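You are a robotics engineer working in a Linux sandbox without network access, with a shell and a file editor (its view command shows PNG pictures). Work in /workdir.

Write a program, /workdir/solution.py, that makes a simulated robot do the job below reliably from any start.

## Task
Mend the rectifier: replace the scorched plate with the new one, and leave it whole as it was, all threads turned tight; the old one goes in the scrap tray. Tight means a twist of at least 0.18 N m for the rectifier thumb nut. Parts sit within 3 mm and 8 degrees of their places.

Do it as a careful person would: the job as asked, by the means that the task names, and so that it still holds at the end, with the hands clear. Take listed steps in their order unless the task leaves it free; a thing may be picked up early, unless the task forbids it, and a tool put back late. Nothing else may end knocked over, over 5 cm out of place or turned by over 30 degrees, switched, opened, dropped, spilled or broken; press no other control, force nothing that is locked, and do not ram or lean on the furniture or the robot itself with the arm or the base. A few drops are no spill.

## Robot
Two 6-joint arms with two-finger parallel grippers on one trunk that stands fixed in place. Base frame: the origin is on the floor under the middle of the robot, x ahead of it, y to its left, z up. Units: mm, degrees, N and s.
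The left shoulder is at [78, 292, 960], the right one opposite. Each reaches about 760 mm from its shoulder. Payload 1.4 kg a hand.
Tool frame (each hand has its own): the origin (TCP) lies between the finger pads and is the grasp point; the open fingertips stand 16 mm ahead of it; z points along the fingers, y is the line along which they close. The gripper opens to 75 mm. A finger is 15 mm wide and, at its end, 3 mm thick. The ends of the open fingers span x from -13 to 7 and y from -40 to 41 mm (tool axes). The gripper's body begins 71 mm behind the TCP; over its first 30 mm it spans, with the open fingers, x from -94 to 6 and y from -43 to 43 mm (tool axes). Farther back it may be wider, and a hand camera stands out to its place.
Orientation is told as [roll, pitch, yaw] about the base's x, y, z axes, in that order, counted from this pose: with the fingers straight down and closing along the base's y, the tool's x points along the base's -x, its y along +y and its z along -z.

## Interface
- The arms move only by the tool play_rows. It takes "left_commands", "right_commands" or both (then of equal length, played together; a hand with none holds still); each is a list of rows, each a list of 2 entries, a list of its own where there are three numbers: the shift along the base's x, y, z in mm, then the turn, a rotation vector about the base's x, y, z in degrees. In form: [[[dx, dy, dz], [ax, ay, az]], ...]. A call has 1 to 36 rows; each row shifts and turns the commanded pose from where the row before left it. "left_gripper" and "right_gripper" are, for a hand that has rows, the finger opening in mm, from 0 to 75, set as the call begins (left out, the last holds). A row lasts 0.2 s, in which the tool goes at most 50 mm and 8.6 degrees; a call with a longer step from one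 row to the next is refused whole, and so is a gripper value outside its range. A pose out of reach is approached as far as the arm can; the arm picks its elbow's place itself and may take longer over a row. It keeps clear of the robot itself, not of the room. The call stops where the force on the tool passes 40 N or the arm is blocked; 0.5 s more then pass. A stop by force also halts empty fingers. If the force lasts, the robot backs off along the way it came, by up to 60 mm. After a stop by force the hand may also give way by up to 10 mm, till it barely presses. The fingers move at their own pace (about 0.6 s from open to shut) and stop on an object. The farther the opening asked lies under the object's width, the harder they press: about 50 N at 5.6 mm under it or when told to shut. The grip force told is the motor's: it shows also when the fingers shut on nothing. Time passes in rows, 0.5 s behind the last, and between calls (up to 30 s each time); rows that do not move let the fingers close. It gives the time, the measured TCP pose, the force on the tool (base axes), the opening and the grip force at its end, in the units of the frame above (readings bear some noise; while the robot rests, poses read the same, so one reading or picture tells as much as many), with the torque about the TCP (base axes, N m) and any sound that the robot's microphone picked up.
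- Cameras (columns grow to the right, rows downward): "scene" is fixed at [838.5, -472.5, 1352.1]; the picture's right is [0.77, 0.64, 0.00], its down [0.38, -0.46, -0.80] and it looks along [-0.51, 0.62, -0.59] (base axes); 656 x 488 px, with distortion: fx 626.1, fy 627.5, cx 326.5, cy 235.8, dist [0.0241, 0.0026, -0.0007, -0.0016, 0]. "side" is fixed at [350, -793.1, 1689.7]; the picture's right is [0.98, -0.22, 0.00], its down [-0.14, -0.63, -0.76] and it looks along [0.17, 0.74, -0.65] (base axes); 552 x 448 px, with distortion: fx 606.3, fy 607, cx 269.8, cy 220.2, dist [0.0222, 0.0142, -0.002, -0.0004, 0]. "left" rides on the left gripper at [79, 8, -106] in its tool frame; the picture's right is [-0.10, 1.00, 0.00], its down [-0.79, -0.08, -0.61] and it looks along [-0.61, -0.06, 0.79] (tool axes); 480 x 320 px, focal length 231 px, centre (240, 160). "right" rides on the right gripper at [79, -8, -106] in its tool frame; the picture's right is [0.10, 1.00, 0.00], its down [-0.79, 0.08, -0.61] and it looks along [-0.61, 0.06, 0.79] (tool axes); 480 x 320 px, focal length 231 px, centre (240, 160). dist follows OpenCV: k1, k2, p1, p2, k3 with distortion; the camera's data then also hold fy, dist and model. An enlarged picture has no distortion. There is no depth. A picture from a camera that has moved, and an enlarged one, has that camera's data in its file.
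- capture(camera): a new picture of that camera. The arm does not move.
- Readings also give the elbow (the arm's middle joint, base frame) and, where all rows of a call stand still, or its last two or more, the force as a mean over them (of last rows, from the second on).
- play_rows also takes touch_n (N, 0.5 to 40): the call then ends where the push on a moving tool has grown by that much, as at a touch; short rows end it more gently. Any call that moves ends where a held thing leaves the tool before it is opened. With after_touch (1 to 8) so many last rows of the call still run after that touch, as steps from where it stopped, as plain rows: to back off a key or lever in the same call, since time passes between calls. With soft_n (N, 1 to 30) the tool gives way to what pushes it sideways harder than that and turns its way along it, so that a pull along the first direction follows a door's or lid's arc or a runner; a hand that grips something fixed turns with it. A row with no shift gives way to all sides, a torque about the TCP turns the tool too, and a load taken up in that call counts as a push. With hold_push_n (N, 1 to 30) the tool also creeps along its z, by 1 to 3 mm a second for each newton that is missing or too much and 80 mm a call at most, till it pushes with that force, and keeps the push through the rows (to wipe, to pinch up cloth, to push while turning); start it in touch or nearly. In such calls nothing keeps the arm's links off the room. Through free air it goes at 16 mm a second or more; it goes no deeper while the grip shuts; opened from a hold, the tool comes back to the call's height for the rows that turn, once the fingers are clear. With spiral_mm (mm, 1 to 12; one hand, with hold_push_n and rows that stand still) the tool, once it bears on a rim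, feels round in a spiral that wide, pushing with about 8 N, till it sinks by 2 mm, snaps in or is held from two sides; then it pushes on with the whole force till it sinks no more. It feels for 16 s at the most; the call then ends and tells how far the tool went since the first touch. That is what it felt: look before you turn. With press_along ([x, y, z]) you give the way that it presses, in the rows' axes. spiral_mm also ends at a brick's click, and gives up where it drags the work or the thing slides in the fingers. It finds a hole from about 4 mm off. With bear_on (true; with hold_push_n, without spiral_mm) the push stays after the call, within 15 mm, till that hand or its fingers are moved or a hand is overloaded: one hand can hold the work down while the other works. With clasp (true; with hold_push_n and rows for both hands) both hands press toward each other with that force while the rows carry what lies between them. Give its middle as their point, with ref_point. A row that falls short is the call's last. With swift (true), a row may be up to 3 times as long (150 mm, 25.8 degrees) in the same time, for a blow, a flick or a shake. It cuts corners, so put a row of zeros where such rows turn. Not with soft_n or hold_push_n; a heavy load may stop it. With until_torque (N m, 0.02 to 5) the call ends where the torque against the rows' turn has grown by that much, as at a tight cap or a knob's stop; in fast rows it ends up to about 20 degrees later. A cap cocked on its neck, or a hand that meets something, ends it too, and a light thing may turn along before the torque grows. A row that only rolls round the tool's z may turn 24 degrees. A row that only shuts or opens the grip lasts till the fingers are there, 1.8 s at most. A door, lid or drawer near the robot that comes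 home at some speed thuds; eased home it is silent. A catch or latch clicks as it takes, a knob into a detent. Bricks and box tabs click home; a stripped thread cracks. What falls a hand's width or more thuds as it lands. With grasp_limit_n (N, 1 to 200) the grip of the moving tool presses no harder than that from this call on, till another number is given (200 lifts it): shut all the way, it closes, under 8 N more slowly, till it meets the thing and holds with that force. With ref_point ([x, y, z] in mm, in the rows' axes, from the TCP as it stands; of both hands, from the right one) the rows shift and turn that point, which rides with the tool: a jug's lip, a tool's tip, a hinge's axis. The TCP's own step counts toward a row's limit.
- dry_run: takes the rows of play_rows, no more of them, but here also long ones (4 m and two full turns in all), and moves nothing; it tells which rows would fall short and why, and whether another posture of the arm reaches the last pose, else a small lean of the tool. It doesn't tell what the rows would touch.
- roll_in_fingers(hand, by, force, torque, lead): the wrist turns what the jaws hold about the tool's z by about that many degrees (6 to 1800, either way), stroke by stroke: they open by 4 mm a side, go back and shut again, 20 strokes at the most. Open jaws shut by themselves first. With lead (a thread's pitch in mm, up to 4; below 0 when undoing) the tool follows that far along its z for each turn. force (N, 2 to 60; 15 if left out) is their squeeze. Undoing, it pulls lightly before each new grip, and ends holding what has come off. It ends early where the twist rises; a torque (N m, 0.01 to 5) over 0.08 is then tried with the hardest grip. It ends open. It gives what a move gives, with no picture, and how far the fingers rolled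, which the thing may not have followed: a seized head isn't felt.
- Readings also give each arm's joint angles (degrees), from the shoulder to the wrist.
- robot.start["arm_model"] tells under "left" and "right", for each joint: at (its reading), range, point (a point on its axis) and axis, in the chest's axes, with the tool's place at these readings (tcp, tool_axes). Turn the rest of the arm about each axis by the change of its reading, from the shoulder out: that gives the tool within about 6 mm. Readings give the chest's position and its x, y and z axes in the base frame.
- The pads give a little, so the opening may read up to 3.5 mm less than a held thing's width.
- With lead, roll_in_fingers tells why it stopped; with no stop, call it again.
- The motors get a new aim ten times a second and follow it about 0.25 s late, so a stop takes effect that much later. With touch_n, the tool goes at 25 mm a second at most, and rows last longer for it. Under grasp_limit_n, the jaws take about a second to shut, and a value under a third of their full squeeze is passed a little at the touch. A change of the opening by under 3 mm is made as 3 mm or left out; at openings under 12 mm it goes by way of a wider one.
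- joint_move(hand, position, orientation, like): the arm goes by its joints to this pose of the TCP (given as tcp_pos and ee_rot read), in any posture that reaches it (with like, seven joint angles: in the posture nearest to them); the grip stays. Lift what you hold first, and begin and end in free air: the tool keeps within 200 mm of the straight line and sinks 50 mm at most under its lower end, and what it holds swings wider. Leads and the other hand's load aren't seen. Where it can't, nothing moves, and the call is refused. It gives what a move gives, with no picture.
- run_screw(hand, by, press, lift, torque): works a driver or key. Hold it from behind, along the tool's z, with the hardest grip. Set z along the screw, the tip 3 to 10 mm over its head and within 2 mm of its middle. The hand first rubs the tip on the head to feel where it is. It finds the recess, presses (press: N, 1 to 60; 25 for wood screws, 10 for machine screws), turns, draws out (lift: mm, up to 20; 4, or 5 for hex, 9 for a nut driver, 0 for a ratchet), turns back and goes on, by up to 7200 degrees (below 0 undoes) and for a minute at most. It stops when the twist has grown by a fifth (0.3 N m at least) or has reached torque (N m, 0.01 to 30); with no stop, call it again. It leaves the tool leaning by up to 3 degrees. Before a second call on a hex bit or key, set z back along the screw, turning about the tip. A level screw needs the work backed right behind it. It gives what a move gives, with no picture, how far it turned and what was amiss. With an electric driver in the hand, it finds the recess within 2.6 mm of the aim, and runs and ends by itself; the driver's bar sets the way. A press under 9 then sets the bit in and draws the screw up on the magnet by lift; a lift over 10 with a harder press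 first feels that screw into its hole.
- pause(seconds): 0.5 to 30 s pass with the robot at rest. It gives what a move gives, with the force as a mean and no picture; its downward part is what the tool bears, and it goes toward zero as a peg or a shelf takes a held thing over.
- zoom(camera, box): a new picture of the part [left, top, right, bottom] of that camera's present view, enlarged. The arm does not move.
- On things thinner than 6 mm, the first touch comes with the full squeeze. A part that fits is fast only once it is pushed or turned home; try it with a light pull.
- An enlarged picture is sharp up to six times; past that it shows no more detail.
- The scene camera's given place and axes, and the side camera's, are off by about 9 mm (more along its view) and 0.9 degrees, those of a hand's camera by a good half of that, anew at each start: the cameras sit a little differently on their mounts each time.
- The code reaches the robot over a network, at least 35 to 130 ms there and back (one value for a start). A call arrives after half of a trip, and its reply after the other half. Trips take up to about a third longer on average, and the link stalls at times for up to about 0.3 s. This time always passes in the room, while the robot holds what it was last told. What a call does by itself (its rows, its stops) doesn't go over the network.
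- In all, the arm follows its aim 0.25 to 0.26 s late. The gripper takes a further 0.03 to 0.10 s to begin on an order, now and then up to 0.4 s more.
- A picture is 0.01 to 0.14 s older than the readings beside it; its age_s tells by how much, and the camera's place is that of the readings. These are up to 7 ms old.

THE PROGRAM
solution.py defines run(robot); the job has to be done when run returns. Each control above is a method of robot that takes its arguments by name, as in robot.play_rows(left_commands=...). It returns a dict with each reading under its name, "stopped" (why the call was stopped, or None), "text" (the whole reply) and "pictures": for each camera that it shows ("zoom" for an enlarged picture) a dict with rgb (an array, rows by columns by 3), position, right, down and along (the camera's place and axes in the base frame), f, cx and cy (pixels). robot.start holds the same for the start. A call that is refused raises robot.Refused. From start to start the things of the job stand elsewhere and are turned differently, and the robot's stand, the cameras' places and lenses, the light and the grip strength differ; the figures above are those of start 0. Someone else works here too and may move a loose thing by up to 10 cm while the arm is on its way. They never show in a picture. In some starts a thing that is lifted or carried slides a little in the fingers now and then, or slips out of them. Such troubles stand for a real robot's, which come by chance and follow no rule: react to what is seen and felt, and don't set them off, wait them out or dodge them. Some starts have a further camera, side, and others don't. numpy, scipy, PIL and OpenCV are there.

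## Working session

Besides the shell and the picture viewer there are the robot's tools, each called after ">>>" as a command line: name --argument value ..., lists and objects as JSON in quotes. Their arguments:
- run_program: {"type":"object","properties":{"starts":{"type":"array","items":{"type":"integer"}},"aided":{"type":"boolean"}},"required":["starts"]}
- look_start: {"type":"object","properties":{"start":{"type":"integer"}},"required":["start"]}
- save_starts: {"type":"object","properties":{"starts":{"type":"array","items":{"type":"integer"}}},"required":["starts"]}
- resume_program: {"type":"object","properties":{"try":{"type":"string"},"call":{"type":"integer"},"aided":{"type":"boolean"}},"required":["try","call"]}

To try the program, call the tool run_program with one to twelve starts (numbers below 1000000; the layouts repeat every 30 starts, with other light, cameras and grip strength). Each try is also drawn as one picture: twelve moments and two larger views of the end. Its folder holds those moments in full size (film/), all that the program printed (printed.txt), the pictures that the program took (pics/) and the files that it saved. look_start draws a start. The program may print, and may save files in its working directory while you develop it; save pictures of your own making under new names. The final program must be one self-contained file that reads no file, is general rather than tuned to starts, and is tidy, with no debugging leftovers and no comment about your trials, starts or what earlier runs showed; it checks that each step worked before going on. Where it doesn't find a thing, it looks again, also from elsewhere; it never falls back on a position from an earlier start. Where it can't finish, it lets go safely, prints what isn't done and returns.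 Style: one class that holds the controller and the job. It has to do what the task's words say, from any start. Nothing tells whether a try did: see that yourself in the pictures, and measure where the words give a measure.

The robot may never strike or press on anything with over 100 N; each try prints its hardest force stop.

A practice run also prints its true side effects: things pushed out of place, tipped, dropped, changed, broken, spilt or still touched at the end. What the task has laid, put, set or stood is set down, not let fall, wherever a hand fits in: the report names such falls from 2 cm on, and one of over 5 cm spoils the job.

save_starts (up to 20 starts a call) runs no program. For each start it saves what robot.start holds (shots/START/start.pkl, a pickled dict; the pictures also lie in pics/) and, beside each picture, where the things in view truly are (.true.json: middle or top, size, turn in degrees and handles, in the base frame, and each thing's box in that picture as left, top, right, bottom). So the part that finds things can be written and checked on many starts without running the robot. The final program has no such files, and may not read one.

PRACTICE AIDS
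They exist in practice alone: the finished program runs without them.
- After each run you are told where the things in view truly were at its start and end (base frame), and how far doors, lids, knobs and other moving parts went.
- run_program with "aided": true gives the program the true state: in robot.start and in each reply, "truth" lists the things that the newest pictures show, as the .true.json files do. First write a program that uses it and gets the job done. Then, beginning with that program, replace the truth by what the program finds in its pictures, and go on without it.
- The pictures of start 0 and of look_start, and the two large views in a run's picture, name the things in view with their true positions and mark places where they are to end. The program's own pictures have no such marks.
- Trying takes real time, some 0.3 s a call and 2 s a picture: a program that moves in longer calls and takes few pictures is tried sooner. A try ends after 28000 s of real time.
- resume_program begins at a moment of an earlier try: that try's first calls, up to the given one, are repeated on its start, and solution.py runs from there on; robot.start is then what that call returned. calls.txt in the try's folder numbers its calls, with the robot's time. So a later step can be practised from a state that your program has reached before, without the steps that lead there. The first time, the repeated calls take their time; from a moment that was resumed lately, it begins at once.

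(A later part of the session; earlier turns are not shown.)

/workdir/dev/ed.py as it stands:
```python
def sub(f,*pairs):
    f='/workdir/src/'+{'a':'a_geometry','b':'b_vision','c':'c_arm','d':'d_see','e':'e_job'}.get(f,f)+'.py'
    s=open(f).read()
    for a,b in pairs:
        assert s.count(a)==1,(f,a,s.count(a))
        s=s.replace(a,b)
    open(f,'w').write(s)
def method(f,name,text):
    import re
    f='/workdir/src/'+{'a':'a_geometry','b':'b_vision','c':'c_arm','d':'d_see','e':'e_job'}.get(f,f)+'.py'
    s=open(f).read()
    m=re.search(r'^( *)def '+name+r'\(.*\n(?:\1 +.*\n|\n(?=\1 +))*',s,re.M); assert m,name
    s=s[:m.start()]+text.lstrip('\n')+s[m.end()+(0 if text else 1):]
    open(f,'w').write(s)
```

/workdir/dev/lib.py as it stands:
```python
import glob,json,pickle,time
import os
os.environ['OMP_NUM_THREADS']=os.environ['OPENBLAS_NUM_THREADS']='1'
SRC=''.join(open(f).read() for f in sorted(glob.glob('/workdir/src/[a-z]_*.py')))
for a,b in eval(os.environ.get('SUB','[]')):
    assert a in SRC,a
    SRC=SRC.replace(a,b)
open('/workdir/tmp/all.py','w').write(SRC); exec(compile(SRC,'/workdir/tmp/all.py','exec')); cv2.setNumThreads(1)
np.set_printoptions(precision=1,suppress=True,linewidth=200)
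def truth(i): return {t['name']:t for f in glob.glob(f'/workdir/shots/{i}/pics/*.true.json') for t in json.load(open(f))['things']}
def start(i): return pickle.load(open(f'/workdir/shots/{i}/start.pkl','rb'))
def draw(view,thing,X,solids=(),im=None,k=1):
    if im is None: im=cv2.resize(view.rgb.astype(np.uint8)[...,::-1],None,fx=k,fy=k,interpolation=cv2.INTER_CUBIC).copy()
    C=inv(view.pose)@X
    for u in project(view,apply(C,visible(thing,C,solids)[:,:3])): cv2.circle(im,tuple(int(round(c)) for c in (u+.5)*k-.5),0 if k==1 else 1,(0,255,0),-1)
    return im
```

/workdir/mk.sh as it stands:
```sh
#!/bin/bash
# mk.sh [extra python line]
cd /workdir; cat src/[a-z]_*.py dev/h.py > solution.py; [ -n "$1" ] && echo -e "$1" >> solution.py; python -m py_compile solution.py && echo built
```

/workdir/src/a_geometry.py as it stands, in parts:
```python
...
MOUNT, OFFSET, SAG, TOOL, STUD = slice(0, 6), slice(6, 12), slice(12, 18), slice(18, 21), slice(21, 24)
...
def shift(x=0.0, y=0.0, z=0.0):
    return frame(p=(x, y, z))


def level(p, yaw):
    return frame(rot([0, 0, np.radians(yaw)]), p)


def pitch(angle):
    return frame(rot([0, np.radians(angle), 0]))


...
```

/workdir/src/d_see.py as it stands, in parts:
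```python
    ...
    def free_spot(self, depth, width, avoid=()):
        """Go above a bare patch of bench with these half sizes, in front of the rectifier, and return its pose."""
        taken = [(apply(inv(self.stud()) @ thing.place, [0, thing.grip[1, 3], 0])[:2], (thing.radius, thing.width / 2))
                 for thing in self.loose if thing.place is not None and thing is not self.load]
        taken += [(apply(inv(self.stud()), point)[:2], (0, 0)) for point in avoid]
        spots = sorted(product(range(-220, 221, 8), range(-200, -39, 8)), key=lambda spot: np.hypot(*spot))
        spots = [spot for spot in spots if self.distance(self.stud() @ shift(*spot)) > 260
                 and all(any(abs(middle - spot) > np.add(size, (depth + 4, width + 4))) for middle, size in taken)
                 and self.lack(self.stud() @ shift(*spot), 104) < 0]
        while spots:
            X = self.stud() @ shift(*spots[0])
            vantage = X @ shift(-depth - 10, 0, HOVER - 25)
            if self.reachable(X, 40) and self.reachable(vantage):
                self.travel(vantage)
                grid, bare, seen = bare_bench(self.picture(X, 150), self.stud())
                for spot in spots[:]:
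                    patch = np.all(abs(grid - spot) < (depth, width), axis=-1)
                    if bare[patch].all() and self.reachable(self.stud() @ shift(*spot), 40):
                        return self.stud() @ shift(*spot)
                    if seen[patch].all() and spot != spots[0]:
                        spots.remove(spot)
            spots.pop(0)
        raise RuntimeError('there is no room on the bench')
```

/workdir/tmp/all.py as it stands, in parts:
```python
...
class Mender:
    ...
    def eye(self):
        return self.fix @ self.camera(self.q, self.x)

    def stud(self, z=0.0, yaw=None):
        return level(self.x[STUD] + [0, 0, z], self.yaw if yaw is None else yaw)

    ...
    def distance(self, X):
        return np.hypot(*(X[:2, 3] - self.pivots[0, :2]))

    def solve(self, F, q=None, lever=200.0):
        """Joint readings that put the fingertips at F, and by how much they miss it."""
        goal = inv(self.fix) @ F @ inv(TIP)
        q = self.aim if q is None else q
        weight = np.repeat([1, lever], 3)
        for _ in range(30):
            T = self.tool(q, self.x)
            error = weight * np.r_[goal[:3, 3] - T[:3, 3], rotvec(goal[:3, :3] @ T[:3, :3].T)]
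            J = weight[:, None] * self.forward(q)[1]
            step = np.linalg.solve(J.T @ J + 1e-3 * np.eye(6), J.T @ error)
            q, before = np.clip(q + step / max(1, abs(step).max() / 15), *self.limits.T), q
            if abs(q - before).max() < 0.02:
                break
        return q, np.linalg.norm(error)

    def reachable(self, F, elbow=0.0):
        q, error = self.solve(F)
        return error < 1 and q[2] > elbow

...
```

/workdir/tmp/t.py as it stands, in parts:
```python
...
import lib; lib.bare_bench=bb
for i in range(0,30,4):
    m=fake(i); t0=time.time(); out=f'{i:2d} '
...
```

```bash
cd /workdir && cat > tmp/t6.py <<'E'
import sys; sys.path.insert(0,'/workdir/dev')
from lib import *
from collections import Counter
C=Counter()
for i in range(30):
    T=truth(i); c=T['scorched plate']['centre']; C[(round(c[0]),round(c[1]))]+=1
print(C)
m=Mender(SimpleNamespace(start=start(0),Refused=KeyError)); print(m.limits.T, m.pivots[0])
for z in (2,55,100,130,155,180):
    row=[]
    for tilt in (0,10,20):
        r=next(r for r in range(800,300,-5) if m.reachable(level(np.r_[m.pivots[0,:2]+[r*.95,-r*.312],740+z],-40)@pitch(-tilt))); row.append(r)
    print(z,row)
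for i in (0,8,12):
    c=truth(i)['scorched plate']['centre']; m.x[STUD]=[c[0],c[1],740]; m.yaw=-45; print(i,[round(m.distance(m.stud()@shift(*s))) for s in [(0,0),(-4,-104),(36,-104),(76,-80),(84,-96)]])
E
python tmp/t6.py
```

```text
Counter({(477, 209): 5, (513, 173): 4, (477, 138): 4, (513, 103): 3, (442, 103): 3, (407, 67): 3, (548, 138): 2, (513, 32): 2, (548, 209): 2, (477, 67): 1, (442, 32): 1})
[[-146.  -86.   25.  -86.    4. -116.]
 [ 171.  116.  173.   86.  176.  116.]] [ 60.1 300.1 919.3]
2 [570, 610, 650]
55 [560, 605, 645]
100 [550, 595, 635]
130 [540, 585, 630]
155 [530, 575, 620]
180 [520, 565, 610]
0 [514, 473, 511, 556, 560]
8 [514, 473, 511, 556, 560]
12 [526, 507, 546, 588, 595]
```

```bash
cd /workdir && cat > tmp/e3.py <<'E'
import sys; sys.path.insert(0,'/workdir/dev')
from ed import *
sub('c',("""            step = np.linalg.solve(J.T @ J + 1e-3 * np.eye(6), J.T @ error)
""","""            step = np.linalg.solve(J.T @ J + 1e-3 * np.eye(6), J.T @ error)
            J = J * (np.clip(q + 1e-3 * np.sign(step), *self.limits.T) != q)
            step = np.linalg.solve(J.T @ J + 1e-3 * np.eye(6), J.T @ error)
"""))
sub('d',("""        spots = sorted(product(range(-220, 221, 8), range(-200, -39, 8)), key=lambda spot: np.hypot(*spot))
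""","""        spots = sorted(product(range(-220, 221, 8), range(-200, -39, 8)),
                       key=lambda spot: np.hypot(*spot) + max(470, self.distance(self.stud() @ shift(*spot))))
"""))
E
python tmp/e3.py; sed -i 's/range(0,30,4)/(0,4,8,12,2,7,9,19)/' tmp/t.py; python tmp/t.py; ./mk.sh
```

```text
 0 [ -12 -104] | [-92 -40][ -12 -104][-76 -88][  28 -104][ -60 -144][-108  -80] tray tilt 14 z 10 j4 32 arc 120 4s
 4 [  -4 -104] | [-92 -40][  -4 -104][ -44 -104][-76 -96][-124  -96][  28 -104] tray tilt 8 z 7 j4 37 arc 130 4s
 8 [ -12 -104] | [-92 -40][ -12 -104][-76 -88][  28 -104][ -60 -144][-108  -80] tray tilt 30 z 25 j4 37 arc 120 6s
12 [ -44 -104] | [-92 -40][ -44 -104][-84 -88][  -4 -104][-140  -80][ -76 -128] tray tilt 20 z 13 j4 36 arc 90 4s
 2 [  -4 -104] | [-92 -40][  -4 -104][  36 -104][ -44 -104][-92 -96][ 68 -88] tray tilt 20 z 13 j4 37 arc 130 4s
 7 [  -4 -104] | [-92 -40][  -4 -104][  36 -104][ -44 -104][-92 -96][ 68 -88] tray tilt 14 z 10 j4 45 arc 130 3s
 9 [-84 -80] | [-92 -40][ -44 -104][-84 -88][-132  -80][-180  -80][ -36 -144] tray tilt 0 z 4 j4 69 arc 130 2s
19 [  -4 -104] | [-92 -40][  -4 -104][ -44 -104][-76 -96][-124  -96][  28 -104] tray tilt 20 z 13 j4 45 arc 130 4s
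built
```

>>> run_program --starts '[30,38,42,32,37,39,49,34,41,43,46,56]' --aided true

```text
start 30: the program ran to its end; ended at 1028 s after 483 calls; force stops 0; side effects: none; picture: runs/024_start30/film.png
truly, at the start (base frame, mm): black lug middle [538.0, 128.0, 776.0], turned -45.0 degrees; rectifier plate middle [548.0, 138.0, 784.0], turned -45.0 degrees; plate spacer middle [548.0, 138.0, 792.0], turned -45.0 degrees; rectifier plate middle [548.0, 138.0, 800.0], turned -45.0 degrees; plate spacer middle [548.0, 138.0, 808.0], turned -45.0 degrees; new plate middle [438.0, 240.0, 760.0], turned -45.0 degrees; plate spacer middle [548.0, 138.0, 824.0], turned -45.0 degrees; rectifier plate middle [548.0, 138.0, 832.0], turned -45.0 degrees; red lug middle [538.0, 128.0, 840.0], turned -45.0 degrees; stack insulator middle [548.0, 138.0, 848.0], turned -45.0 degrees; pressure ring middle [548.0, 138.0, 856.0], turned -45.0 degrees; rectifier thumb nut middle [548.0, 138.0, 867.0], turned -45.0 degrees; scorched plate middle [548.0, 138.0, 816.0], turned -45.0 degrees; scrap top [621.0, -16.0, 744.0], turned -44.0 degrees; plate rest middle [438.0, 240.0, 751.0], turned -45.0 degrees; vacuum tube middle [477.0, 385.0, 785.0], turned -45.0 degrees
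truly, at the end (base frame, mm): black lug middle [539.0, 129.0, 776.0], turned -46.0 degrees; rectifier plate middle [548.0, 138.0, 784.0], turned -46.0 degrees; rectifier plate middle [548.0, 138.0, 800.0], turned -47.0 degrees; new plate middle [548.0, 138.0, 816.0], turned -48.0 degrees; rectifier plate middle [548.0, 138.0, 832.0], turned -132.0 degrees; red lug middle [540.0, 148.0, 840.0], turned -143.0 degrees; stack insulator middle [548.0, 137.0, 848.0], turned -143.0 degrees; pressure ring middle [548.0, 137.0, 856.0], turned -163.0 degrees; rectifier thumb nut middle [548.0, 138.0, 867.0], turned -106.0 degrees; scorched plate middle [605.0, -21.0, 748.0], turned -37.0 degrees; scrap top [621.0, -16.0, 744.0], turned -44.0 degrees; plate rest middle [438.0, 241.0, 751.0], turned -45.0 degrees; rectifier block middle [548.0, 138.0, 809.0], turned -45.0 degrees; vacuum tube middle [548.0, 315.0, 789.0], turned -45.0 degrees; vacuum tube middle [583.0, 279.0, 785.0], turned -45.0 degrees; vacuum tube middle [513.0, 350.0, 787.0], turned -45.0 degrees
truly, parts that move: winder spindle turns from 0 (shut) to 360 (open) degrees: 0 at the start, 0 to 0 on the way, 0 at the end; counter reset key slides from 0 (shut) to 2 (open) mm: -0 at the start, -0 to -0 on the way, -0 at the end
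3     twist 0.07 aim 70.5 is 71.2 tip S[ -3.9  -4.7 120. ]y71 gap 24.8 F [-2.0, 0.1, -1.2] T 0.07
 463  984.3     twist 0.08 aim 48.5 is 48.9 tip S[ -5.7  -3.4 120.1]y49 gap 24.8 F [4.3, -1.3, 1.0] T 0.08
 464  986.3     twist 0.07 aim 26.5 is 27.2 tip S[ -6.9  -2.  120. ]y27 gap 24.5 F [1.2, -0.9, -1.2] T 0.07
 465  988.2     twist 0.08 aim 4.5 is 5.2 tip S[ -7.8   0.3 119.7]y5 gap 24.5 F [1.2, -1.0, 0.2] T 0.08
 466  990.2     twist 0.11 aim -17.5 is -16.9 tip S[ -7.4   2.7 119.6]y-17 gap 24.5 F [-3.4, 0.1, 0.1] T 0.09
 467  992.2     twist 0.10 aim -37.5 is -37.1 tip S[ -6.3   5.4 120. ]y-37 gap 24.5 F [-1.0, -1.1, 0.4] T 0.09
 468  993.8   < tighten  -> False 
 470  997.6   stack [545.7 145.1 739.8] d [-0.3  0.2 -0.1] fix [ 0.2 -0.1 -0.5] yaw -44.9 (-1, 0, 1) q=0.88
 470  997.6   < see_on_stud view thumb nut -> S[  0.    0.  120.9]y-0 
 475 1008.5   < settle S[  0.2  -4.  125.9]y92 2.0 -> None tip S[  2.2  -2.6 129.3]y92 gap 44.4 F [-4.1, 1.7, -1.1] T 0.0
 475 1008.5   tighten 120.9 47.6 -82.4
 477 1011.5     twist 0.54 aim 70.5 is 73.8 tip S[ -3.   -5.2 129.1]y74 gap 24.1 F [-1.0, -0.7, 2.6] T 0.54
 478 1013.3     twist 0.42 aim 70.5 is 73.0 tip S[ -2.7  -5.5 128.4]y73 gap 24.1 F [-0.6, -1.1, 6.7] T 0.41
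 479 1014.6   < tighten  -> True 
 480 1015.6   < release 44 -> None tip S[ -1.9  -5.5 129.4]y73 gap 44.1 F [0.3, -0.3, 0.4] T 0.03
 480 1015.6 withdraw 
 482 1020.1   stack [546.  145.3 739.9] d [0.2 0.2 0.1] fix [-0.1 -0.1 -0.4] yaw -44.9 (-1, 0, 1) q=0.84
 482 1020.1   < see_on_stud view red lug -> S[  0.    0.  124.2]y-13 
The rectifier is mended.
 483 1028.0 END

start 38: the program ran to its end; ended at 367 s after 181 calls; force stops 0; side effects: sr plus is still touched; picture: runs/024_start38/film.png
truly, at the start (base frame, mm): black lug middle [538.0, 128.0, 776.0], turned -45.0 degrees; rectifier plate middle [548.0, 138.0, 784.0], turned -45.0 degrees; rectifier plate middle [548.0, 138.0, 800.0], turned -45.0 degrees; new plate middle [438.0, 240.0, 760.0], turned -45.0 degrees; rectifier plate middle [548.0, 138.0, 832.0], turned -45.0 degrees; red lug middle [538.0, 128.0, 840.0], turned -45.0 degrees; stack insulator middle [548.0, 138.0, 848.0], turned -45.0 degrees; pressure ring middle [548.0, 138.0, 856.0], turned -45.0 degrees; rectifier thumb nut middle [548.0, 138.0, 867.0], turned -45.0 degrees; scorched plate middle [548.0, 138.0, 816.0], turned -45.0 degrees; scrap top [684.0, 31.0, 744.0], turned -50.0 degrees; plate rest middle [438.0, 240.0, 751.0], turned -45.0 degrees; vacuum tube middle [477.0, 385.0, 785.0], turned -45.0 degrees; vacuum tube middle [513.0, 350.0, 787.0], turned -45.0 degrees; rectifier block middle [548.0, 138.0, 809.0], turned -45.0 degrees; vacuum tube middle [548.0, 315.0, 789.0], turned -45.0 degrees
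truly, at the end (base frame, mm): black lug middle [538.0, 128.0, 776.0], turned -45.0 degrees; rectifier plate middle [548.0, 138.0, 784.0], turned -45.0 degrees; rectifier plate middle [548.0, 138.0, 799.0], turned -45.0 degrees; new plate middle [438.0, 240.0, 760.0], turned -45.0 degrees; rectifier plate middle [548.0, 138.0, 831.0], turned -45.0 degrees; red lug middle [420.0, 120.0, 867.0], turned -47.0 degrees; stack insulator middle [493.0, 47.0, 744.0], turned -45.0 degrees; pressure ring middle [427.0, 143.0, 744.0], turned -45.0 degrees; rectifier thumb nut middle [461.0, 80.0, 747.0], turned -108.0 degrees; scorched plate middle [548.0, 138.0, 815.0], turned -45.0 degrees; scrap top [684.0, 31.0, 744.0], turned -50.0 degrees; rectifier block middle [548.0, 138.0, 809.0], turned -45.0 degrees; plate rest middle [438.0, 240.0, 751.0], turned -45.0 degrees; vacuum tube middle [583.0, 279.0, 785.0], turned -45.0 degrees; vacuum tube middle [548.0, 315.0, 789.0], turned -45.0 degrees; vacuum tube middle [619.0, 244.0, 787.0], turned -45.0 degrees
.4       park red lug
 175  362.4         free_spot 16 37.5
 177  364.6         < free_spot  -> S[ -60. -144.    0.]y0 
 178  364.6         load [-0.6  0.  -0.3] [0. 0. 0.] q=0.42
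 178  364.6       XX park red lug RuntimeError('the red lug has shifted in the fingers') tip S[ -79.1 -103.5  125.7]y0 gap 48.2 F [-0.1, 0.3, -0.2] T 0.0
 178  364.6     XX recover red lug RuntimeError('the red lug has shifted in the fingers') tip S[ -79.1 -103.5  125.7]y0 gap 48.2 F [-0.1, 0.3, -0.2] T 0.0
red lug: the red lug has shifted in the fingers
 178  364.6     recover red lug
 178  364.6       park red lug
 178  364.6         free_spot 16 37.5
 180  367.0         < free_spot  -> S[ -60. -144.    0.]y0 
 181  367.0         load [-0.6  0.  -0.3] [0. 0. 0.] q=0.43
 181  367.0       XX park red lug RuntimeError('the red lug has shifted in the fingers') tip S[ -78.9 -104.2  125.8]y-0 gap 48.2 F [0.3, -1.2, -0.5] T 0.03
 181  367.0     XX recover red lug RuntimeError('the red lug has shifted in the fingers') tip S[ -78.9 -104.2  125.8]y-0 gap 48.2 F [0.3, -1.2, -0.5] T 0.03
red lug: the red lug has shifted in the fingers
 181  367.0   XX bring red lug park RuntimeError('the red lug could not be brought to its place') tip S[ -78.9 -104.2  125.8]y-0 gap 48.2 F [0.3, -1.2, -0.5] T 0.03
 181  367.0 XX take_apart  RuntimeError('the red lug could not be brought to its place') tip S[ -78.9 -104.2  125.8]y-0 gap 48.2 F [0.3, -1.2, -0.5] T 0.03
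Stopped: the red lug could not be brought to its place. Not done: take apart, scrap old plate, fit new plate, put together, screw on, withdraw
 181  367.0 END

start 42: the program ran to its end; ended at 662 s after 329 calls; force stops 0; side effects: sr plate3 is still touched; picture: runs/024_start42/film.png
truly, at the start (base frame, mm): black lug middle [503.0, 22.0, 776.0], turned -45.0 degrees; rectifier plate middle [513.0, 32.0, 784.0], turned -45.0 degrees; rectifier plate middle [513.0, 32.0, 800.0], turned -45.0 degrees; new plate middle [403.0, 134.0, 760.0], turned -45.0 degrees; rectifier plate middle [513.0, 32.0, 832.0], turned -45.0 degrees; red lug middle [503.0, 22.0, 840.0], turned -45.0 degrees; stack insulator middle [513.0, 32.0, 848.0], turned -45.0 degrees; pressure ring middle [513.0, 32.0, 856.0], turned -45.0 degrees; rectifier thumb nut middle [513.0, 32.0, 867.0], turned -45.0 degrees; scorched plate middle [513.0, 32.0, 816.0], turned -45.0 degrees; scrap top [569.0, -116.0, 744.0], turned -11.0 degrees; plate rest middle [403.0, 134.0, 751.0], turned -45.0 degrees; vacuum tube middle [442.0, 279.0, 785.0], turned -45.0 degrees; vacuum tube middle [477.0, 244.0, 787.0], turned -45.0 degrees; rectifier block middle [513.0, 32.0, 809.0], turned -45.0 degrees; vacuum tube middle [513.0, 209.0, 789.0], turned -45.0 degrees
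truly, at the end (base frame, mm): black lug middle [503.0, 22.0, 776.0], turned -45.0 degrees; rectifier plate middle [513.0, 32.0, 784.0], turned -45.0 degrees; rectifier plate middle [513.0, 32.0, 799.0], turned -45.0 degrees; new plate middle [512.0, 32.0, 815.0], turned -45.0 degrees; plate spacer middle [512.0, 32.0, 823.0], turned -47.0 degrees; rectifier plate middle [378.0, 122.0, 872.0], turned -46.0 degrees; red lug middle [439.0, -39.0, 744.0], turned -43.0 degrees; stack insulator middle [360.0, 9.0, 744.0], turned -40.0 degrees; pressure ring middle [395.0, 52.0, 744.0], turned -45.0 degrees; rectifier thumb nut middle [410.0, -12.0, 747.0], turned -35.0 degrees; scorched plate middle [560.0, -111.0, 748.0], turned -39.0 degrees; scrap top [569.0, -116.0, 744.0], turned -11.0 degrees; plate rest middle [401.0, 135.0, 751.0], turned -45.0 degrees; vacuum tube middle [477.0, 244.0, 787.0], turned -45.0 degrees; vacuum tube middle [513.0, 209.0, 789.0], turned -45.0 degrees; vacuum tube middle [442.0, 279.0, 785.0], turned -45.0 degrees
truly, parts that move: winder spindle turns from 0 (shut) to 360 (open) degrees: 0 at the start, 0 to 0 on the way, 0 at the end
te: the plate has shifted in the fingers
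 323  657.1     recover plate
 323  657.1       park plate
 323  657.1         free_spot 30 38.0
 325  659.2         < free_spot  -> S[-148. -152.    0.]y0 
 326  659.2         load [-13.    0.   -0.4] [0. 0. 0.] q=0.36
 326  659.2       XX park plate RuntimeError('the plate has shifted in the fingers') tip S[-164.   -36.7  127.9]y-0 gap 48.8 F [0.9, -0.5, -0.4] T 0.02
 326  659.2     XX recover plate RuntimeError('the plate has shifted in the fingers') tip S[-164.   -36.7  127.9]y-0 gap 48.8 F [0.9, -0.5, -0.4] T 0.02
plate: the plate has shifted in the fingers
 326  659.2     recover plate
 326  659.2       park plate
 326  659.2         free_spot 30 38.0
 328  661.4         < free_spot  -> S[-148. -144.    0.]y0 
 329  661.4         load [-13.    0.   -0.4] [0. 0. 0.] q=0.35
 329  661.4       XX park plate RuntimeError('the plate has shifted in the fingers') tip S[-165.2  -37.2  127.8]y-0 gap 48.8 F [1.2, 0.6, 0.2] T 0.0
 329  661.4     XX recover plate RuntimeError('the plate has shifted in the fingers') tip S[-165.2  -37.2  127.8]y-0 gap 48.8 F [1.2, 0.6, 0.2] T 0.0
plate: the plate has shifted in the fingers
 329  661.4   XX bring plate put_on RuntimeError('the plate could not be brought to its place') tip S[-165.2  -37.2  127.8]y-0 gap 48.8 F [1.2, 0.6, 0.2] T 0.0
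 329  661.4 XX put_together  RuntimeError('the plate could not be brought to its place') tip S[-165.2  -37.2  127.8]y-0 gap 48.8 F [1.2, 0.6, 0.2] T 0.0
Stopped: the plate could not be brought to its place. Not done: put together, screw on, withdraw
 329  661.4 END

start 32: the program ran to its end; ended at 495 s after 247 calls; force stops 0; side effects: none; picture: runs/024_start32/film.png
truly, at the start (base frame, mm): black lug middle [503.0, 164.0, 776.0], turned -45.0 degrees; rectifier plate middle [513.0, 173.0, 784.0], turned -45.0 degrees; plate spacer middle [513.0, 173.0, 792.0], turned -45.0 degrees; rectifier plate middle [513.0, 173.0, 800.0], turned -45.0 degrees; plate spacer middle [513.0, 173.0, 808.0], turned -45.0 degrees; new plate middle [403.0, 276.0, 760.0], turned -45.0 degrees; plate spacer middle [513.0, 173.0, 824.0], turned -45.0 degrees; rectifier plate middle [513.0, 173.0, 832.0], turned -45.0 degrees; red lug middle [503.0, 164.0, 840.0], turned -45.0 degrees; stack insulator middle [513.0, 173.0, 848.0], turned -45.0 degrees; pressure ring middle [513.0, 173.0, 856.0], turned -45.0 degrees; rectifier thumb nut middle [513.0, 173.0, 867.0], turned -45.0 degrees; scorched plate middle [513.0, 173.0, 816.0], turned -45.0 degrees; scrap top [666.0, 83.0, 744.0], turned -9.0 degrees; plate rest middle [403.0, 276.0, 751.0], turned -45.0 degrees; vacuum tube middle [442.0, 421.0, 785.0], turned -45.0 degrees
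truly, at the end (base frame, mm): black lug middle [503.0, 164.0, 776.0], turned -45.0 degrees; rectifier plate middle [512.0, 173.0, 784.0], turned -45.0 degrees; plate spacer middle [512.0, 173.0, 792.0], turned -45.0 degrees; rectifier plate middle [512.0, 173.0, 799.0], turned -45.0 degrees; plate spacer middle [512.0, 173.0, 807.0], turned -47.0 degrees; new plate middle [512.0, 173.0, 815.0], turned -45.0 degrees; plate spacer middle [578.0, 116.0, 744.0], turned -58.0 degrees; rectifier plate middle [345.0, 218.0, 744.0], turned -45.0 degrees; red lug middle [375.0, 119.0, 744.0], turned -51.0 degrees; stack insulator middle [470.0, 74.0, 744.0], turned -44.0 degrees; pressure ring middle [396.0, 181.0, 744.0], turned -45.0 degrees; rectifier thumb nut middle [437.0, 106.0, 747.0], turned -104.0 degrees; scorched plate middle [642.0, 59.0, 748.0], turned -8.0 degrees; scrap top [664.0, 78.0, 744.0], turned -8.0 degrees; rectifier block middle [513.0, 173.0, 809.0], turned -45.0 degrees; vacuum tube middle [583.0, 280.0, 787.0], turned -45.0 degrees
cer: the hand cannot get at it
 238  484.9     recover spacer
 241  488.3     pick_up spacer
 241  488.3       XX way_to_grip spacer RuntimeError('the hand cannot get at it') tip S[ -3.2  -0.4 158. ]y-0 gap 37.8 F [-0.1, -0.8, 0.1] T -0.01
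 241  488.3     XX pick_up spacer RuntimeError('the hand cannot get at it') tip S[ -3.2  -0.4 158. ]y-0 gap 37.8 F [-0.1, -0.8, 0.1] T -0.01
spacer: the hand cannot get at it
 241  488.3     recover spacer
 244  491.6     pick_up spacer
 244  491.6       XX way_to_grip spacer RuntimeError('the hand cannot get at it') tip S[ -3.3  -0.6 158.1]y-0 gap 37.8 F [0.2, -0.2, 0.5] T 0.02
 244  491.6     XX pick_up spacer RuntimeError('the hand cannot get at it') tip S[ -3.3  -0.6 158.1]y-0 gap 37.8 F [0.2, -0.2, 0.5] T 0.02
spacer: the hand cannot get at it
 244  491.6     recover spacer
 247  494.7     pick_up spacer
 247  494.7       XX way_to_grip spacer RuntimeError('the hand cannot get at it') tip S[ -3.7  -0.2 157.1]y-0 gap 37.8 F [0.9, 0.0, 0.1] T 0.01
 247  494.7     XX pick_up spacer RuntimeError('the hand cannot get at it') tip S[ -3.7  -0.2 157.1]y-0 gap 37.8 F [0.9, 0.0, 0.1] T 0.01
spacer: the hand cannot get at it
 247  494.7   XX bring spacer put_on RuntimeError('the spacer could not be brought to its place') tip S[ -3.7  -0.2 157.1]y-0 gap 37.8 F [0.9, 0.0, 0.1] T 0.01
 247  494.7 XX put_together  RuntimeError('the spacer could not be brought to its place') tip S[ -3.7  -0.2 157.1]y-0 gap 37.8 F [0.9, 0.0, 0.1] T 0.01
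Stopped: the spacer could not be brought to its place. Not done: put together, screw on, withdraw
 247  494.7 END

start 37: the program ran to its end; ended at 896 s after 418 calls; force stops 0; side effects: none; picture: runs/024_start37/film.png
truly, at the start (base frame, mm): black lug middle [503.0, 164.0, 776.0], turned -45.0 degrees; rectifier plate middle [513.0, 173.0, 784.0], turned -45.0 degrees; rectifier plate middle [513.0, 173.0, 800.0], turned -45.0 degrees; new plate middle [403.0, 276.0, 760.0], turned -45.0 degrees; rectifier plate middle [513.0, 173.0, 832.0], turned -45.0 degrees; red lug middle [503.0, 164.0, 840.0], turned -45.0 degrees; stack insulator middle [513.0, 173.0, 848.0], turned -45.0 degrees; pressure ring middle [513.0, 173.0, 856.0], turned -45.0 degrees; rectifier thumb nut middle [513.0, 173.0, 867.0], turned -45.0 degrees; scorched plate middle [513.0, 173.0, 816.0], turned -45.0 degrees; scrap top [632.0, 92.0, 744.0], turned -32.0 degrees; plate rest middle [403.0, 276.0, 751.0], turned -45.0 degrees; vacuum tube middle [442.0, 421.0, 785.0], turned -45.0 degrees; vacuum tube middle [477.0, 386.0, 787.0], turned -45.0 degrees; vacuum tube middle [513.0, 350.0, 789.0], turned -45.0 degrees; vacuum tube middle [548.0, 315.0, 785.0], turned -45.0 degrees
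truly, at the end (base frame, mm): black lug middle [503.0, 164.0, 776.0], turned -47.0 degrees; rectifier plate middle [513.0, 173.0, 784.0], turned -47.0 degrees; rectifier plate middle [513.0, 173.0, 800.0], turned -47.0 degrees; new plate middle [512.0, 173.0, 816.0], turned -47.0 degrees; rectifier plate middle [513.0, 173.0, 832.0], turned -48.0 degrees; red lug middle [503.0, 163.0, 840.0], turned -48.0 degrees; stack insulator middle [513.0, 173.0, 848.0], turned -63.0 degrees; pressure ring middle [513.0, 173.0, 856.0], turned -49.0 degrees; rectifier thumb nut middle [513.0, 173.0, 867.0], turned -74.0 degrees; scorched plate middle [635.0, 92.0, 748.0], turned -1.0 degrees; scrap top [632.0, 92.0, 744.0], turned -32.0 degrees; plate rest middle [402.0, 276.0, 751.0], turned -45.0 degrees; rectifier block middle [513.0, 173.0, 809.0], turned -47.0 degrees; vacuum tube middle [513.0, 350.0, 789.0], turned -45.0 degrees; vacuum tube middle [548.0, 315.0, 785.0], turned -45.0 degrees; vacuum tube middle [477.0, 386.0, 787.0], turned -45.0 degrees
truly, parts that move: winder spindle turns from 0 (shut) to 360 (open) degrees: 0 at the start, 0 to 0 on the way, 0 at the end; counter reset key slides from 0 (shut) to 2 (open) mm: -0 at the start, -0 to -0 on the way, -0 at the end
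35 gap 24.8 F [0.0, -0.3, 0.0] T 0.05
 399  853.7   < tighten  -> False 
 401  857.3   stack [499.5 183.1 738.5] d [ 0.2 -0.2 -0.1] fix [-0.1  0.1 -0.4] yaw -43.6 (-1, 0, 1) q=0.94
 401  857.3   < see_on_stud view thumb nut -> S[  0.    0.  120.5]y-0 
 401  857.3   tighten 120.5 50.5 -79.5
 403  861.8     twist 0.07 aim 72.1 is 72.9 tip S[ -1.6  -2.5 125.5]y73 gap 24.1 F [-0.5, -0.1, 2.2] T 0.07
 404  863.7     twist 0.05 aim 50.1 is 50.8 tip S[ -2.5  -2.3 125.3]y51 gap 24.1 F [1.3, 0.4, 0.8] T 0.05
 405  865.7     twist 0.04 aim 28.1 is 28.7 tip S[ -3.3  -1.2 125.2]y29 gap 24.1 F [-1.2, 0.7, 1.9] T 0.04
 406  867.7     twist 0.06 aim 6.1 is 7.0 tip S[ -3.4  -0.4 125.1]y7 gap 24.1 F [-1.5, 1.3, -0.3] T 0.06
 407  869.7     twist 0.13 aim -15.9 is -14.4 tip S[ -3.7   0.5 125. ]y-14 gap 24.1 F [-2.0, 0.8, -0.2] T 0.13
 408  871.8     twist 0.27 aim -35.9 is -33.4 tip S[ -3.1   1.9 125.3]y-33 gap 24.1 F [-0.6, -0.6, -0.1] T 0.27
 409  873.1   < tighten  -> False 
 410  876.9   tighten 120.2 50.5 -79.5
 412  879.8     twist 0.46 aim 72.1 is 75.4 tip S[ -1.4  -1.7 125.6]y75 gap 24.1 F [-0.4, -0.6, 1.8] T 0.46
 413  881.7     twist 0.41 aim 72.1 is 74.7 tip S[ -1.1  -1.4 124.9]y75 gap 24.1 F [0.3, -2.6, 5.0] T 0.41
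 414  883.1   < tighten  -> True 
 415  884.0   < release 44 -> None tip S[ -1.5  -1.8 125.8]y75 gap 44.1 F [-2.6, 0.5, -1.0] T -0.04
 415  884.0 withdraw 
 417  888.7   stack [499.6 183.9 738.4] d [ 0.2  0.7 -0.1] fix [-0.  -0.3 -0.4] yaw -43.6 (-1, 0, 1) q=0.93
 417  888.7   < see_on_stud view red lug -> S[ 0.   0.  96.7]y0 
The rectifier is mended.
 418  895.8 END

start 39: the program ran to its end; ended at 397 s after 184 calls; force stops 0; side effects: sr spacer3 is still touched; picture: runs/024_start39/film.png
truly, at the start (base frame, mm): black lug middle [503.0, 164.0, 776.0], turned -45.0 degrees; rectifier plate middle [513.0, 173.0, 784.0], turned -45.0 degrees; rectifier plate middle [513.0, 173.0, 800.0], turned -45.0 degrees; new plate middle [403.0, 276.0, 760.0], turned -45.0 degrees; rectifier plate middle [513.0, 173.0, 832.0], turned -45.0 degrees; red lug middle [503.0, 164.0, 840.0], turned -45.0 degrees; stack insulator middle [513.0, 173.0, 848.0], turned -45.0 degrees; pressure ring middle [513.0, 173.0, 856.0], turned -45.0 degrees; rectifier thumb nut middle [513.0, 173.0, 867.0], turned -45.0 degrees; scorched plate middle [513.0, 173.0, 816.0], turned -45.0 degrees; scrap top [458.0, 66.0, 744.0], turned -43.0 degrees; plate rest middle [403.0, 276.0, 751.0], turned -45.0 degrees; vacuum tube middle [442.0, 421.0, 785.0], turned -45.0 degrees; vacuum tube middle [477.0, 385.0, 787.0], turned -45.0 degrees; vacuum tube middle [513.0, 350.0, 789.0], turned -45.0 degrees; scrap tray middle [458.0, 66.0, 751.0], turned -43.0 degrees
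truly, at the end (base frame, mm): black lug middle [503.0, 164.0, 776.0], turned -45.0 degrees; rectifier plate middle [513.0, 173.0, 784.0], turned -45.0 degrees; rectifier plate middle [513.0, 173.0, 799.0], turned -45.0 degrees; new plate middle [403.0, 276.0, 760.0], turned -45.0 degrees; plate spacer middle [366.0, 239.0, 870.0], turned -45.0 degrees; rectifier plate middle [326.0, 233.0, 744.0], turned -45.0 degrees; red lug middle [326.0, 297.0, 744.0], turned -47.0 degrees; stack insulator middle [348.0, 169.0, 744.0], turned -43.0 degrees; pressure ring middle [391.0, 142.0, 744.0], turned -45.0 degrees; rectifier thumb nut middle [395.0, 200.0, 747.0], turned -106.0 degrees; scorched plate middle [513.0, 173.0, 815.0], turned -45.0 degrees; scrap top [458.0, 66.0, 744.0], turned -43.0 degrees; plate rest middle [403.0, 276.0, 751.0], turned -45.0 degrees; vacuum tube middle [513.0, 350.0, 789.0], turned -45.0 degrees; vacuum tube middle [477.0, 385.0, 787.0], turned -45.0 degrees; rectifier block middle [513.0, 173.0, 809.0], turned -45.0 degrees
 park spacer
 180  391.4         free_spot 13 21.0
 182  394.1         XX free_spot 13 21.0 RuntimeError('there is no room on the bench') tip S[-154.8  -56.5  128.8]y-0 gap 14.8 F [0.9, -0.3, -0.2] T -0.01
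 182  394.1       XX park spacer RuntimeError('there is no room on the bench') tip S[-154.8  -56.5  128.8]y-0 gap 14.8 F [0.9, -0.3, -0.2] T -0.01
 182  394.1     XX recover spacer RuntimeError('there is no room on the bench') tip S[-154.8  -56.5  128.8]y-0 gap 14.8 F [0.9, -0.3, -0.2] T -0.01
spacer: there is no room on the bench
 182  394.1     recover spacer
 182  394.1       park spacer
 182  394.1         free_spot 13 21.0
 184  396.9         XX free_spot 13 21.0 RuntimeError('there is no room on the bench') tip S[-154.4  -57.   129. ]y-0 gap 14.8 F [0.9, -0.6, 0.4] T -0.01
 184  396.9       XX park spacer RuntimeError('there is no room on the bench') tip S[-154.4  -57.   129. ]y-0 gap 14.8 F [0.9, -0.6, 0.4] T -0.01
 184  396.9     XX recover spacer RuntimeError('there is no room on the bench') tip S[-154.4  -57.   129. ]y-0 gap 14.8 F [0.9, -0.6, 0.4] T -0.01
spacer: there is no room on the bench
 184  396.9   XX bring spacer park RuntimeError('the spacer could not be brought to its place') tip S[-154.4  -57.   129. ]y-0 gap 14.8 F [0.9, -0.6, 0.4] T -0.01
 184  396.9 XX take_apart  RuntimeError('the spacer could not be brought to its place') tip S[-154.4  -57.   129. ]y-0 gap 14.8 F [0.9, -0.6, 0.4] T -0.01
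Stopped: the spacer could not be brought to its place. Not done: take apart, scrap old plate, fit new plate, put together, screw on, withdraw
 184  396.9 END

start 49: the program ran to its end; ended at 981 s after 471 calls; force stops 0; side effects: none; picture: runs/024_start49/film.png
truly, at the start (base frame, mm): black lug middle [432.0, 22.0, 776.0], turned -45.0 degrees; rectifier plate middle [442.0, 32.0, 784.0], turned -45.0 degrees; plate spacer middle [442.0, 32.0, 792.0], turned -45.0 degrees; rectifier plate middle [442.0, 32.0, 800.0], turned -45.0 degrees; plate spacer middle [442.0, 32.0, 808.0], turned -45.0 degrees; new plate middle [332.0, 134.0, 760.0], turned -45.0 degrees; plate spacer middle [442.0, 32.0, 824.0], turned -45.0 degrees; rectifier plate middle [442.0, 32.0, 832.0], turned -45.0 degrees; red lug middle [432.0, 22.0, 840.0], turned -45.0 degrees; stack insulator middle [442.0, 32.0, 848.0], turned -45.0 degrees; pressure ring middle [442.0, 32.0, 856.0], turned -45.0 degrees; rectifier thumb nut middle [442.0, 32.0, 867.0], turned -45.0 degrees; scorched plate middle [442.0, 32.0, 816.0], turned -45.0 degrees; scrap top [543.0, -115.0, 744.0], turned -73.0 degrees; plate rest middle [332.0, 134.0, 751.0], turned -45.0 degrees; vacuum tube middle [406.0, 244.0, 787.0], turned -45.0 degrees
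truly, at the end (base frame, mm): black lug middle [432.0, 26.0, 776.0], turned -50.0 degrees; rectifier plate middle [442.0, 34.0, 784.0], turned -50.0 degrees; plate spacer middle [442.0, 34.0, 792.0], turned -50.0 degrees; rectifier plate middle [442.0, 34.0, 800.0], turned -50.0 degrees; plate spacer middle [442.0, 34.0, 808.0], turned -50.0 degrees; new plate middle [442.0, 35.0, 816.0], turned -50.0 degrees; plate spacer middle [442.0, 34.0, 824.0], turned -27.0 degrees; rectifier plate middle [443.0, 35.0, 832.0], turned -50.0 degrees; red lug middle [432.0, 25.0, 840.0], turned -49.0 degrees; stack insulator middle [442.0, 35.0, 848.0], turned -51.0 degrees; pressure ring middle [443.0, 35.0, 856.0], turned -53.0 degrees; rectifier thumb nut middle [442.0, 35.0, 867.0], turned -79.0 degrees; scorched plate middle [541.0, -125.0, 748.0], turned -30.0 degrees; scrap top [543.0, -115.0, 744.0], turned -73.0 degrees; plate rest middle [332.0, 135.0, 751.0], turned -45.0 degrees; vacuum tube middle [442.0, 209.0, 789.0], turned -45.0 degrees
8.2] d [-0.1 -0.1 -0. ] fix [ 0.1  0.  -0.3] yaw -44.7 (-1, 0, 1) q=0.93
 453  941.3   < see_on_stud view thumb nut -> S[  0.    0.  120.7]y-0 
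 453  941.3   tighten 120.7 29.9 -100.1
 455  945.4     twist 0.06 aim 52.5 is 53.7 tip S[ -2.9  -2.6 125.8]y54 gap 24.5 F [0.3, 0.0, 2.9] T 0.06
 456  947.4     twist -0.00 aim 30.5 is 31.4 tip S[ -3.8  -1.5 125.7]y31 gap 24.5 F [-0.1, 1.0, 0.9] T 0.0
 457  949.4     twist 0.04 aim 8.5 is 9.3 tip S[ -4.2   0.1 125.5]y9 gap 24.5 F [0.5, -0.7, 2.7] T 0.04
 458  951.5     twist 0.07 aim -13.5 is -12.3 tip S[ -3.8   0.9 125.6]y-12 gap 24.5 F [-1.3, 0.6, 0.8] T 0.07
 459  953.5     twist 0.09 aim -35.5 is -34.0 tip S[ -3.3   2.5 125.3]y-34 gap 24.5 F [-2.0, 0.7, 1.9] T 0.08
 460  955.5     twist 0.28 aim -55.5 is -53.0 tip S[ -3.4   4.8 125.3]y-53 gap 24.1 F [-1.6, 0.2, 0.6] T 0.27
 461  956.9   < tighten  -> False 
 462  960.6   tighten 120.3 29.9 -100.1
 464  964.1     twist 0.31 aim 52.5 is 55.3 tip S[ -5.2  -3.5 124.5]y55 gap 24.8 F [-1.3, 0.6, 1.9] T 0.31
 465  965.7     twist 0.21 aim 52.5 is 54.6 tip S[ -5.1  -3.7 124. ]y55 gap 24.8 F [-0.5, -0.4, 6.4] T 0.21
 466  967.4     twist 0.47 aim 46.5 is 49.9 tip S[ -5.5  -3.  123.9]y50 gap 24.8 F [-2.3, 0.8, 6.0] T 0.47
 467  968.8   < tighten  -> True 
 468  969.8   < release 44 -> None tip S[ -5.   -3.3 124.7]y50 gap 43.9 F [-1.4, 1.9, -1.0] T -0.01
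 468  969.8 withdraw 
 470  973.5   stack [447.1  28.1 738.1] d [ 0.8  1.3 -0.1] fix [-0.3 -0.6 -0.4] yaw -44.7 (-1, 0, 1) q=0.88
 470  973.5   < see_on_stud view red lug -> S[ 0.   0.  98.2]y-6 
The rectifier is mended.
 471  980.8 END

start 34: the program ran to its end; ended at 580 s after 283 calls; force stops 0; side effects: sr plate3 is still touched; picture: runs/024_start34/film.png
truly, at the start (base frame, mm): black lug middle [503.0, 93.0, 776.0], turned -45.0 degrees; rectifier plate middle [513.0, 103.0, 784.0], turned -45.0 degrees; plate spacer middle [513.0, 103.0, 792.0], turned -45.0 degrees; rectifier plate middle [513.0, 103.0, 800.0], turned -45.0 degrees; plate spacer middle [513.0, 103.0, 808.0], turned -45.0 degrees; new plate middle [403.0, 205.0, 760.0], turned -45.0 degrees; plate spacer middle [513.0, 103.0, 824.0], turned -45.0 degrees; rectifier plate middle [513.0, 103.0, 832.0], turned -45.0 degrees; red lug middle [503.0, 93.0, 840.0], turned -45.0 degrees; stack insulator middle [513.0, 103.0, 848.0], turned -45.0 degrees; pressure ring middle [513.0, 103.0, 856.0], turned -45.0 degrees; rectifier thumb nut middle [513.0, 103.0, 867.0], turned -45.0 degrees; scorched plate middle [513.0, 103.0, 816.0], turned -45.0 degrees; scrap top [566.0, -52.0, 744.0], turned -33.0 degrees; plate rest middle [403.0, 205.0, 751.0], turned -45.0 degrees; vacuum tube middle [477.0, 315.0, 787.0], turned -45.0 degrees
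truly, at the end (base frame, mm): black lug middle [503.0, 93.0, 776.0], turned -45.0 degrees; rectifier plate middle [513.0, 103.0, 784.0], turned -45.0 degrees; plate spacer middle [513.0, 103.0, 792.0], turned -45.0 degrees; rectifier plate middle [513.0, 103.0, 799.0], turned -45.0 degrees; plate spacer middle [512.0, 103.0, 807.0], turned -47.0 degrees; new plate middle [513.0, 103.0, 815.0], turned -45.0 degrees; plate spacer middle [512.0, 103.0, 823.0], turned -39.0 degrees; rectifier plate middle [372.0, 184.0, 874.0], turned -45.0 degrees; red lug middle [465.0, 5.0, 744.0], turned -44.0 degrees; stack insulator middle [389.0, 66.0, 744.0], turned -42.0 degrees; pressure ring middle [402.0, 120.0, 744.0], turned -45.0 degrees; rectifier thumb nut middle [434.0, 39.0, 747.0], turned -110.0 degrees; scorched plate middle [565.0, -21.0, 748.0], turned -37.0 degrees; scrap top [568.0, -46.0, 744.0], turned -35.0 degrees; plate rest middle [401.0, 206.0, 751.0], turned -45.0 degrees; vacuum tube middle [477.0, 315.0, 787.0], turned -45.0 degrees
e plate has shifted in the fingers
 277  574.2     recover plate
 277  574.2       park plate
 277  574.2         free_spot 30 38.0
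 279  576.7         < free_spot  -> S[-124. -128.    0.]y0 
 280  576.7         load [-12.3   0.   -1.8] [0. 0. 0.] q=0.35
 280  576.7       XX park plate RuntimeError('the plate has shifted in the fingers') tip S[-160.4  -38.3  130.6]y0 gap 48.8 F [0.6, -0.3, 0.5] T 0.0
 280  576.7     XX recover plate RuntimeError('the plate has shifted in the fingers') tip S[-160.4  -38.3  130.6]y0 gap 48.8 F [0.6, -0.3, 0.5] T 0.0
plate: the plate has shifted in the fingers
 280  576.7     recover plate
 280  576.7       park plate
 280  576.7         free_spot 30 38.0
 282  579.3         < free_spot  -> S[-124. -128.    0.]y0 
 283  579.3         load [-12.3   0.   -1.8] [0. 0. 0.] q=0.35
 283  579.3       XX park plate RuntimeError('the plate has shifted in the fingers') tip S[-160.2  -38.5  130.5]y0 gap 48.8 F [-0.8, -0.3, -0.2] T 0.04
 283  579.3     XX recover plate RuntimeError('the plate has shifted in the fingers') tip S[-160.2  -38.5  130.5]y0 gap 48.8 F [-0.8, -0.3, -0.2] T 0.04
plate: the plate has shifted in the fingers
 283  579.3   XX bring plate put_on RuntimeError('the plate could not be brought to its place') tip S[-160.2  -38.5  130.5]y0 gap 48.8 F [-0.8, -0.3, -0.2] T 0.04
 283  579.3 XX put_together  RuntimeError('the plate could not be brought to its place') tip S[-160.2  -38.5  130.5]y0 gap 48.8 F [-0.8, -0.3, -0.2] T 0.04
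Stopped: the plate could not be brought to its place. Not done: put together, screw on, withdraw
 283  579.3 END

start 41: the program ran to its end; ended at 328 s after 157 calls; force stops 0; side effects: sr plus is still touched; picture: runs/024_start41/film.png
truly, at the start (base frame, mm): black lug middle [503.0, 93.0, 776.0], turned -45.0 degrees; rectifier plate middle [513.0, 103.0, 784.0], turned -45.0 degrees; plate spacer middle [513.0, 103.0, 792.0], turned -45.0 degrees; rectifier plate middle [513.0, 103.0, 800.0], turned -45.0 degrees; plate spacer middle [513.0, 103.0, 808.0], turned -45.0 degrees; new plate middle [403.0, 205.0, 760.0], turned -45.0 degrees; plate spacer middle [513.0, 103.0, 824.0], turned -45.0 degrees; rectifier plate middle [513.0, 103.0, 832.0], turned -45.0 degrees; red lug middle [503.0, 93.0, 840.0], turned -45.0 degrees; stack insulator middle [513.0, 103.0, 848.0], turned -45.0 degrees; pressure ring middle [513.0, 103.0, 856.0], turned -45.0 degrees; rectifier thumb nut middle [513.0, 103.0, 867.0], turned -45.0 degrees; scorched plate middle [513.0, 103.0, 816.0], turned -45.0 degrees; scrap top [611.0, -49.0, 744.0], turned -69.0 degrees; plate rest middle [403.0, 205.0, 751.0], turned -45.0 degrees; vacuum tube middle [477.0, 315.0, 787.0], turned -45.0 degrees
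truly, at the end (base frame, mm): black lug middle [503.0, 93.0, 776.0], turned -45.0 degrees; rectifier plate middle [513.0, 103.0, 784.0], turned -45.0 degrees; plate spacer middle [513.0, 103.0, 792.0], turned -45.0 degrees; rectifier plate middle [513.0, 103.0, 799.0], turned -45.0 degrees; new plate middle [403.0, 205.0, 760.0], turned -45.0 degrees; rectifier plate middle [513.0, 103.0, 831.0], turned -45.0 degrees; red lug middle [443.0, 29.0, 868.0], turned -44.0 degrees; stack insulator middle [387.0, 54.0, 744.0], turned -45.0 degrees; pressure ring middle [399.0, 111.0, 744.0], turned -44.0 degrees; rectifier thumb nut middle [432.0, 38.0, 747.0], turned -98.0 degrees; scorched plate middle [513.0, 103.0, 815.0], turned -45.0 degrees; scrap top [611.0, -49.0, 744.0], turned -69.0 degrees; rectifier block middle [513.0, 103.0, 809.0], turned -45.0 degrees; plate rest middle [403.0, 205.0, 751.0], turned -45.0 degrees; scrap tray middle [611.0, -49.0, 751.0], turned -69.0 degrees; vacuum tube middle [583.0, 209.0, 787.0], turned -45.0 degrees
 323.2       park red lug
 151  323.2         free_spot 16 37.5
 153  325.5         < free_spot  -> S[  36. -104.    0.]y0 
 154  325.5         load [0.5 0.  0.4] [0. 0. 0.] q=0.38
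 154  325.5       XX park red lug RuntimeError('the red lug has shifted in the fingers') tip S[  -0.7 -103.1  124. ]y0 gap 48.2 F [-0.2, -0.8, -0.4] T -0.02
 154  325.5     XX recover red lug RuntimeError('the red lug has shifted in the fingers') tip S[  -0.7 -103.1  124. ]y0 gap 48.2 F [-0.2, -0.8, -0.4] T -0.02
red lug: the red lug has shifted in the fingers
 154  325.5     recover red lug
 154  325.5       park red lug
 154  325.5         free_spot 16 37.5
 156  327.8         < free_spot  -> S[  36. -104.    0.]y0 
 157  327.8         load [0.5 0.  0.4] [0. 0. 0.] q=0.38
 157  327.8       XX park red lug RuntimeError('the red lug has shifted in the fingers') tip S[   0.5 -102.5  126.7]y0 gap 48.2 F [0.3, -0.7, 0.0] T -0.01
 157  327.8     XX recover red lug RuntimeError('the red lug has shifted in the fingers') tip S[   0.5 -102.5  126.7]y0 gap 48.2 F [0.3, -0.7, 0.0] T -0.01
red lug: the red lug has shifted in the fingers
 157  327.8   XX bring red lug park RuntimeError('the red lug could not be brought to its place') tip S[   0.5 -102.5  126.7]y0 gap 48.2 F [0.3, -0.7, 0.0] T -0.01
 157  327.8 XX take_apart  RuntimeError('the red lug could not be brought to its place') tip S[   0.5 -102.5  126.7]y0 gap 48.2 F [0.3, -0.7, 0.0] T -0.01
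Stopped: the red lug could not be brought to its place. Not done: take apart, scrap old plate, fit new plate, put together, screw on, withdraw
 157  327.8 END

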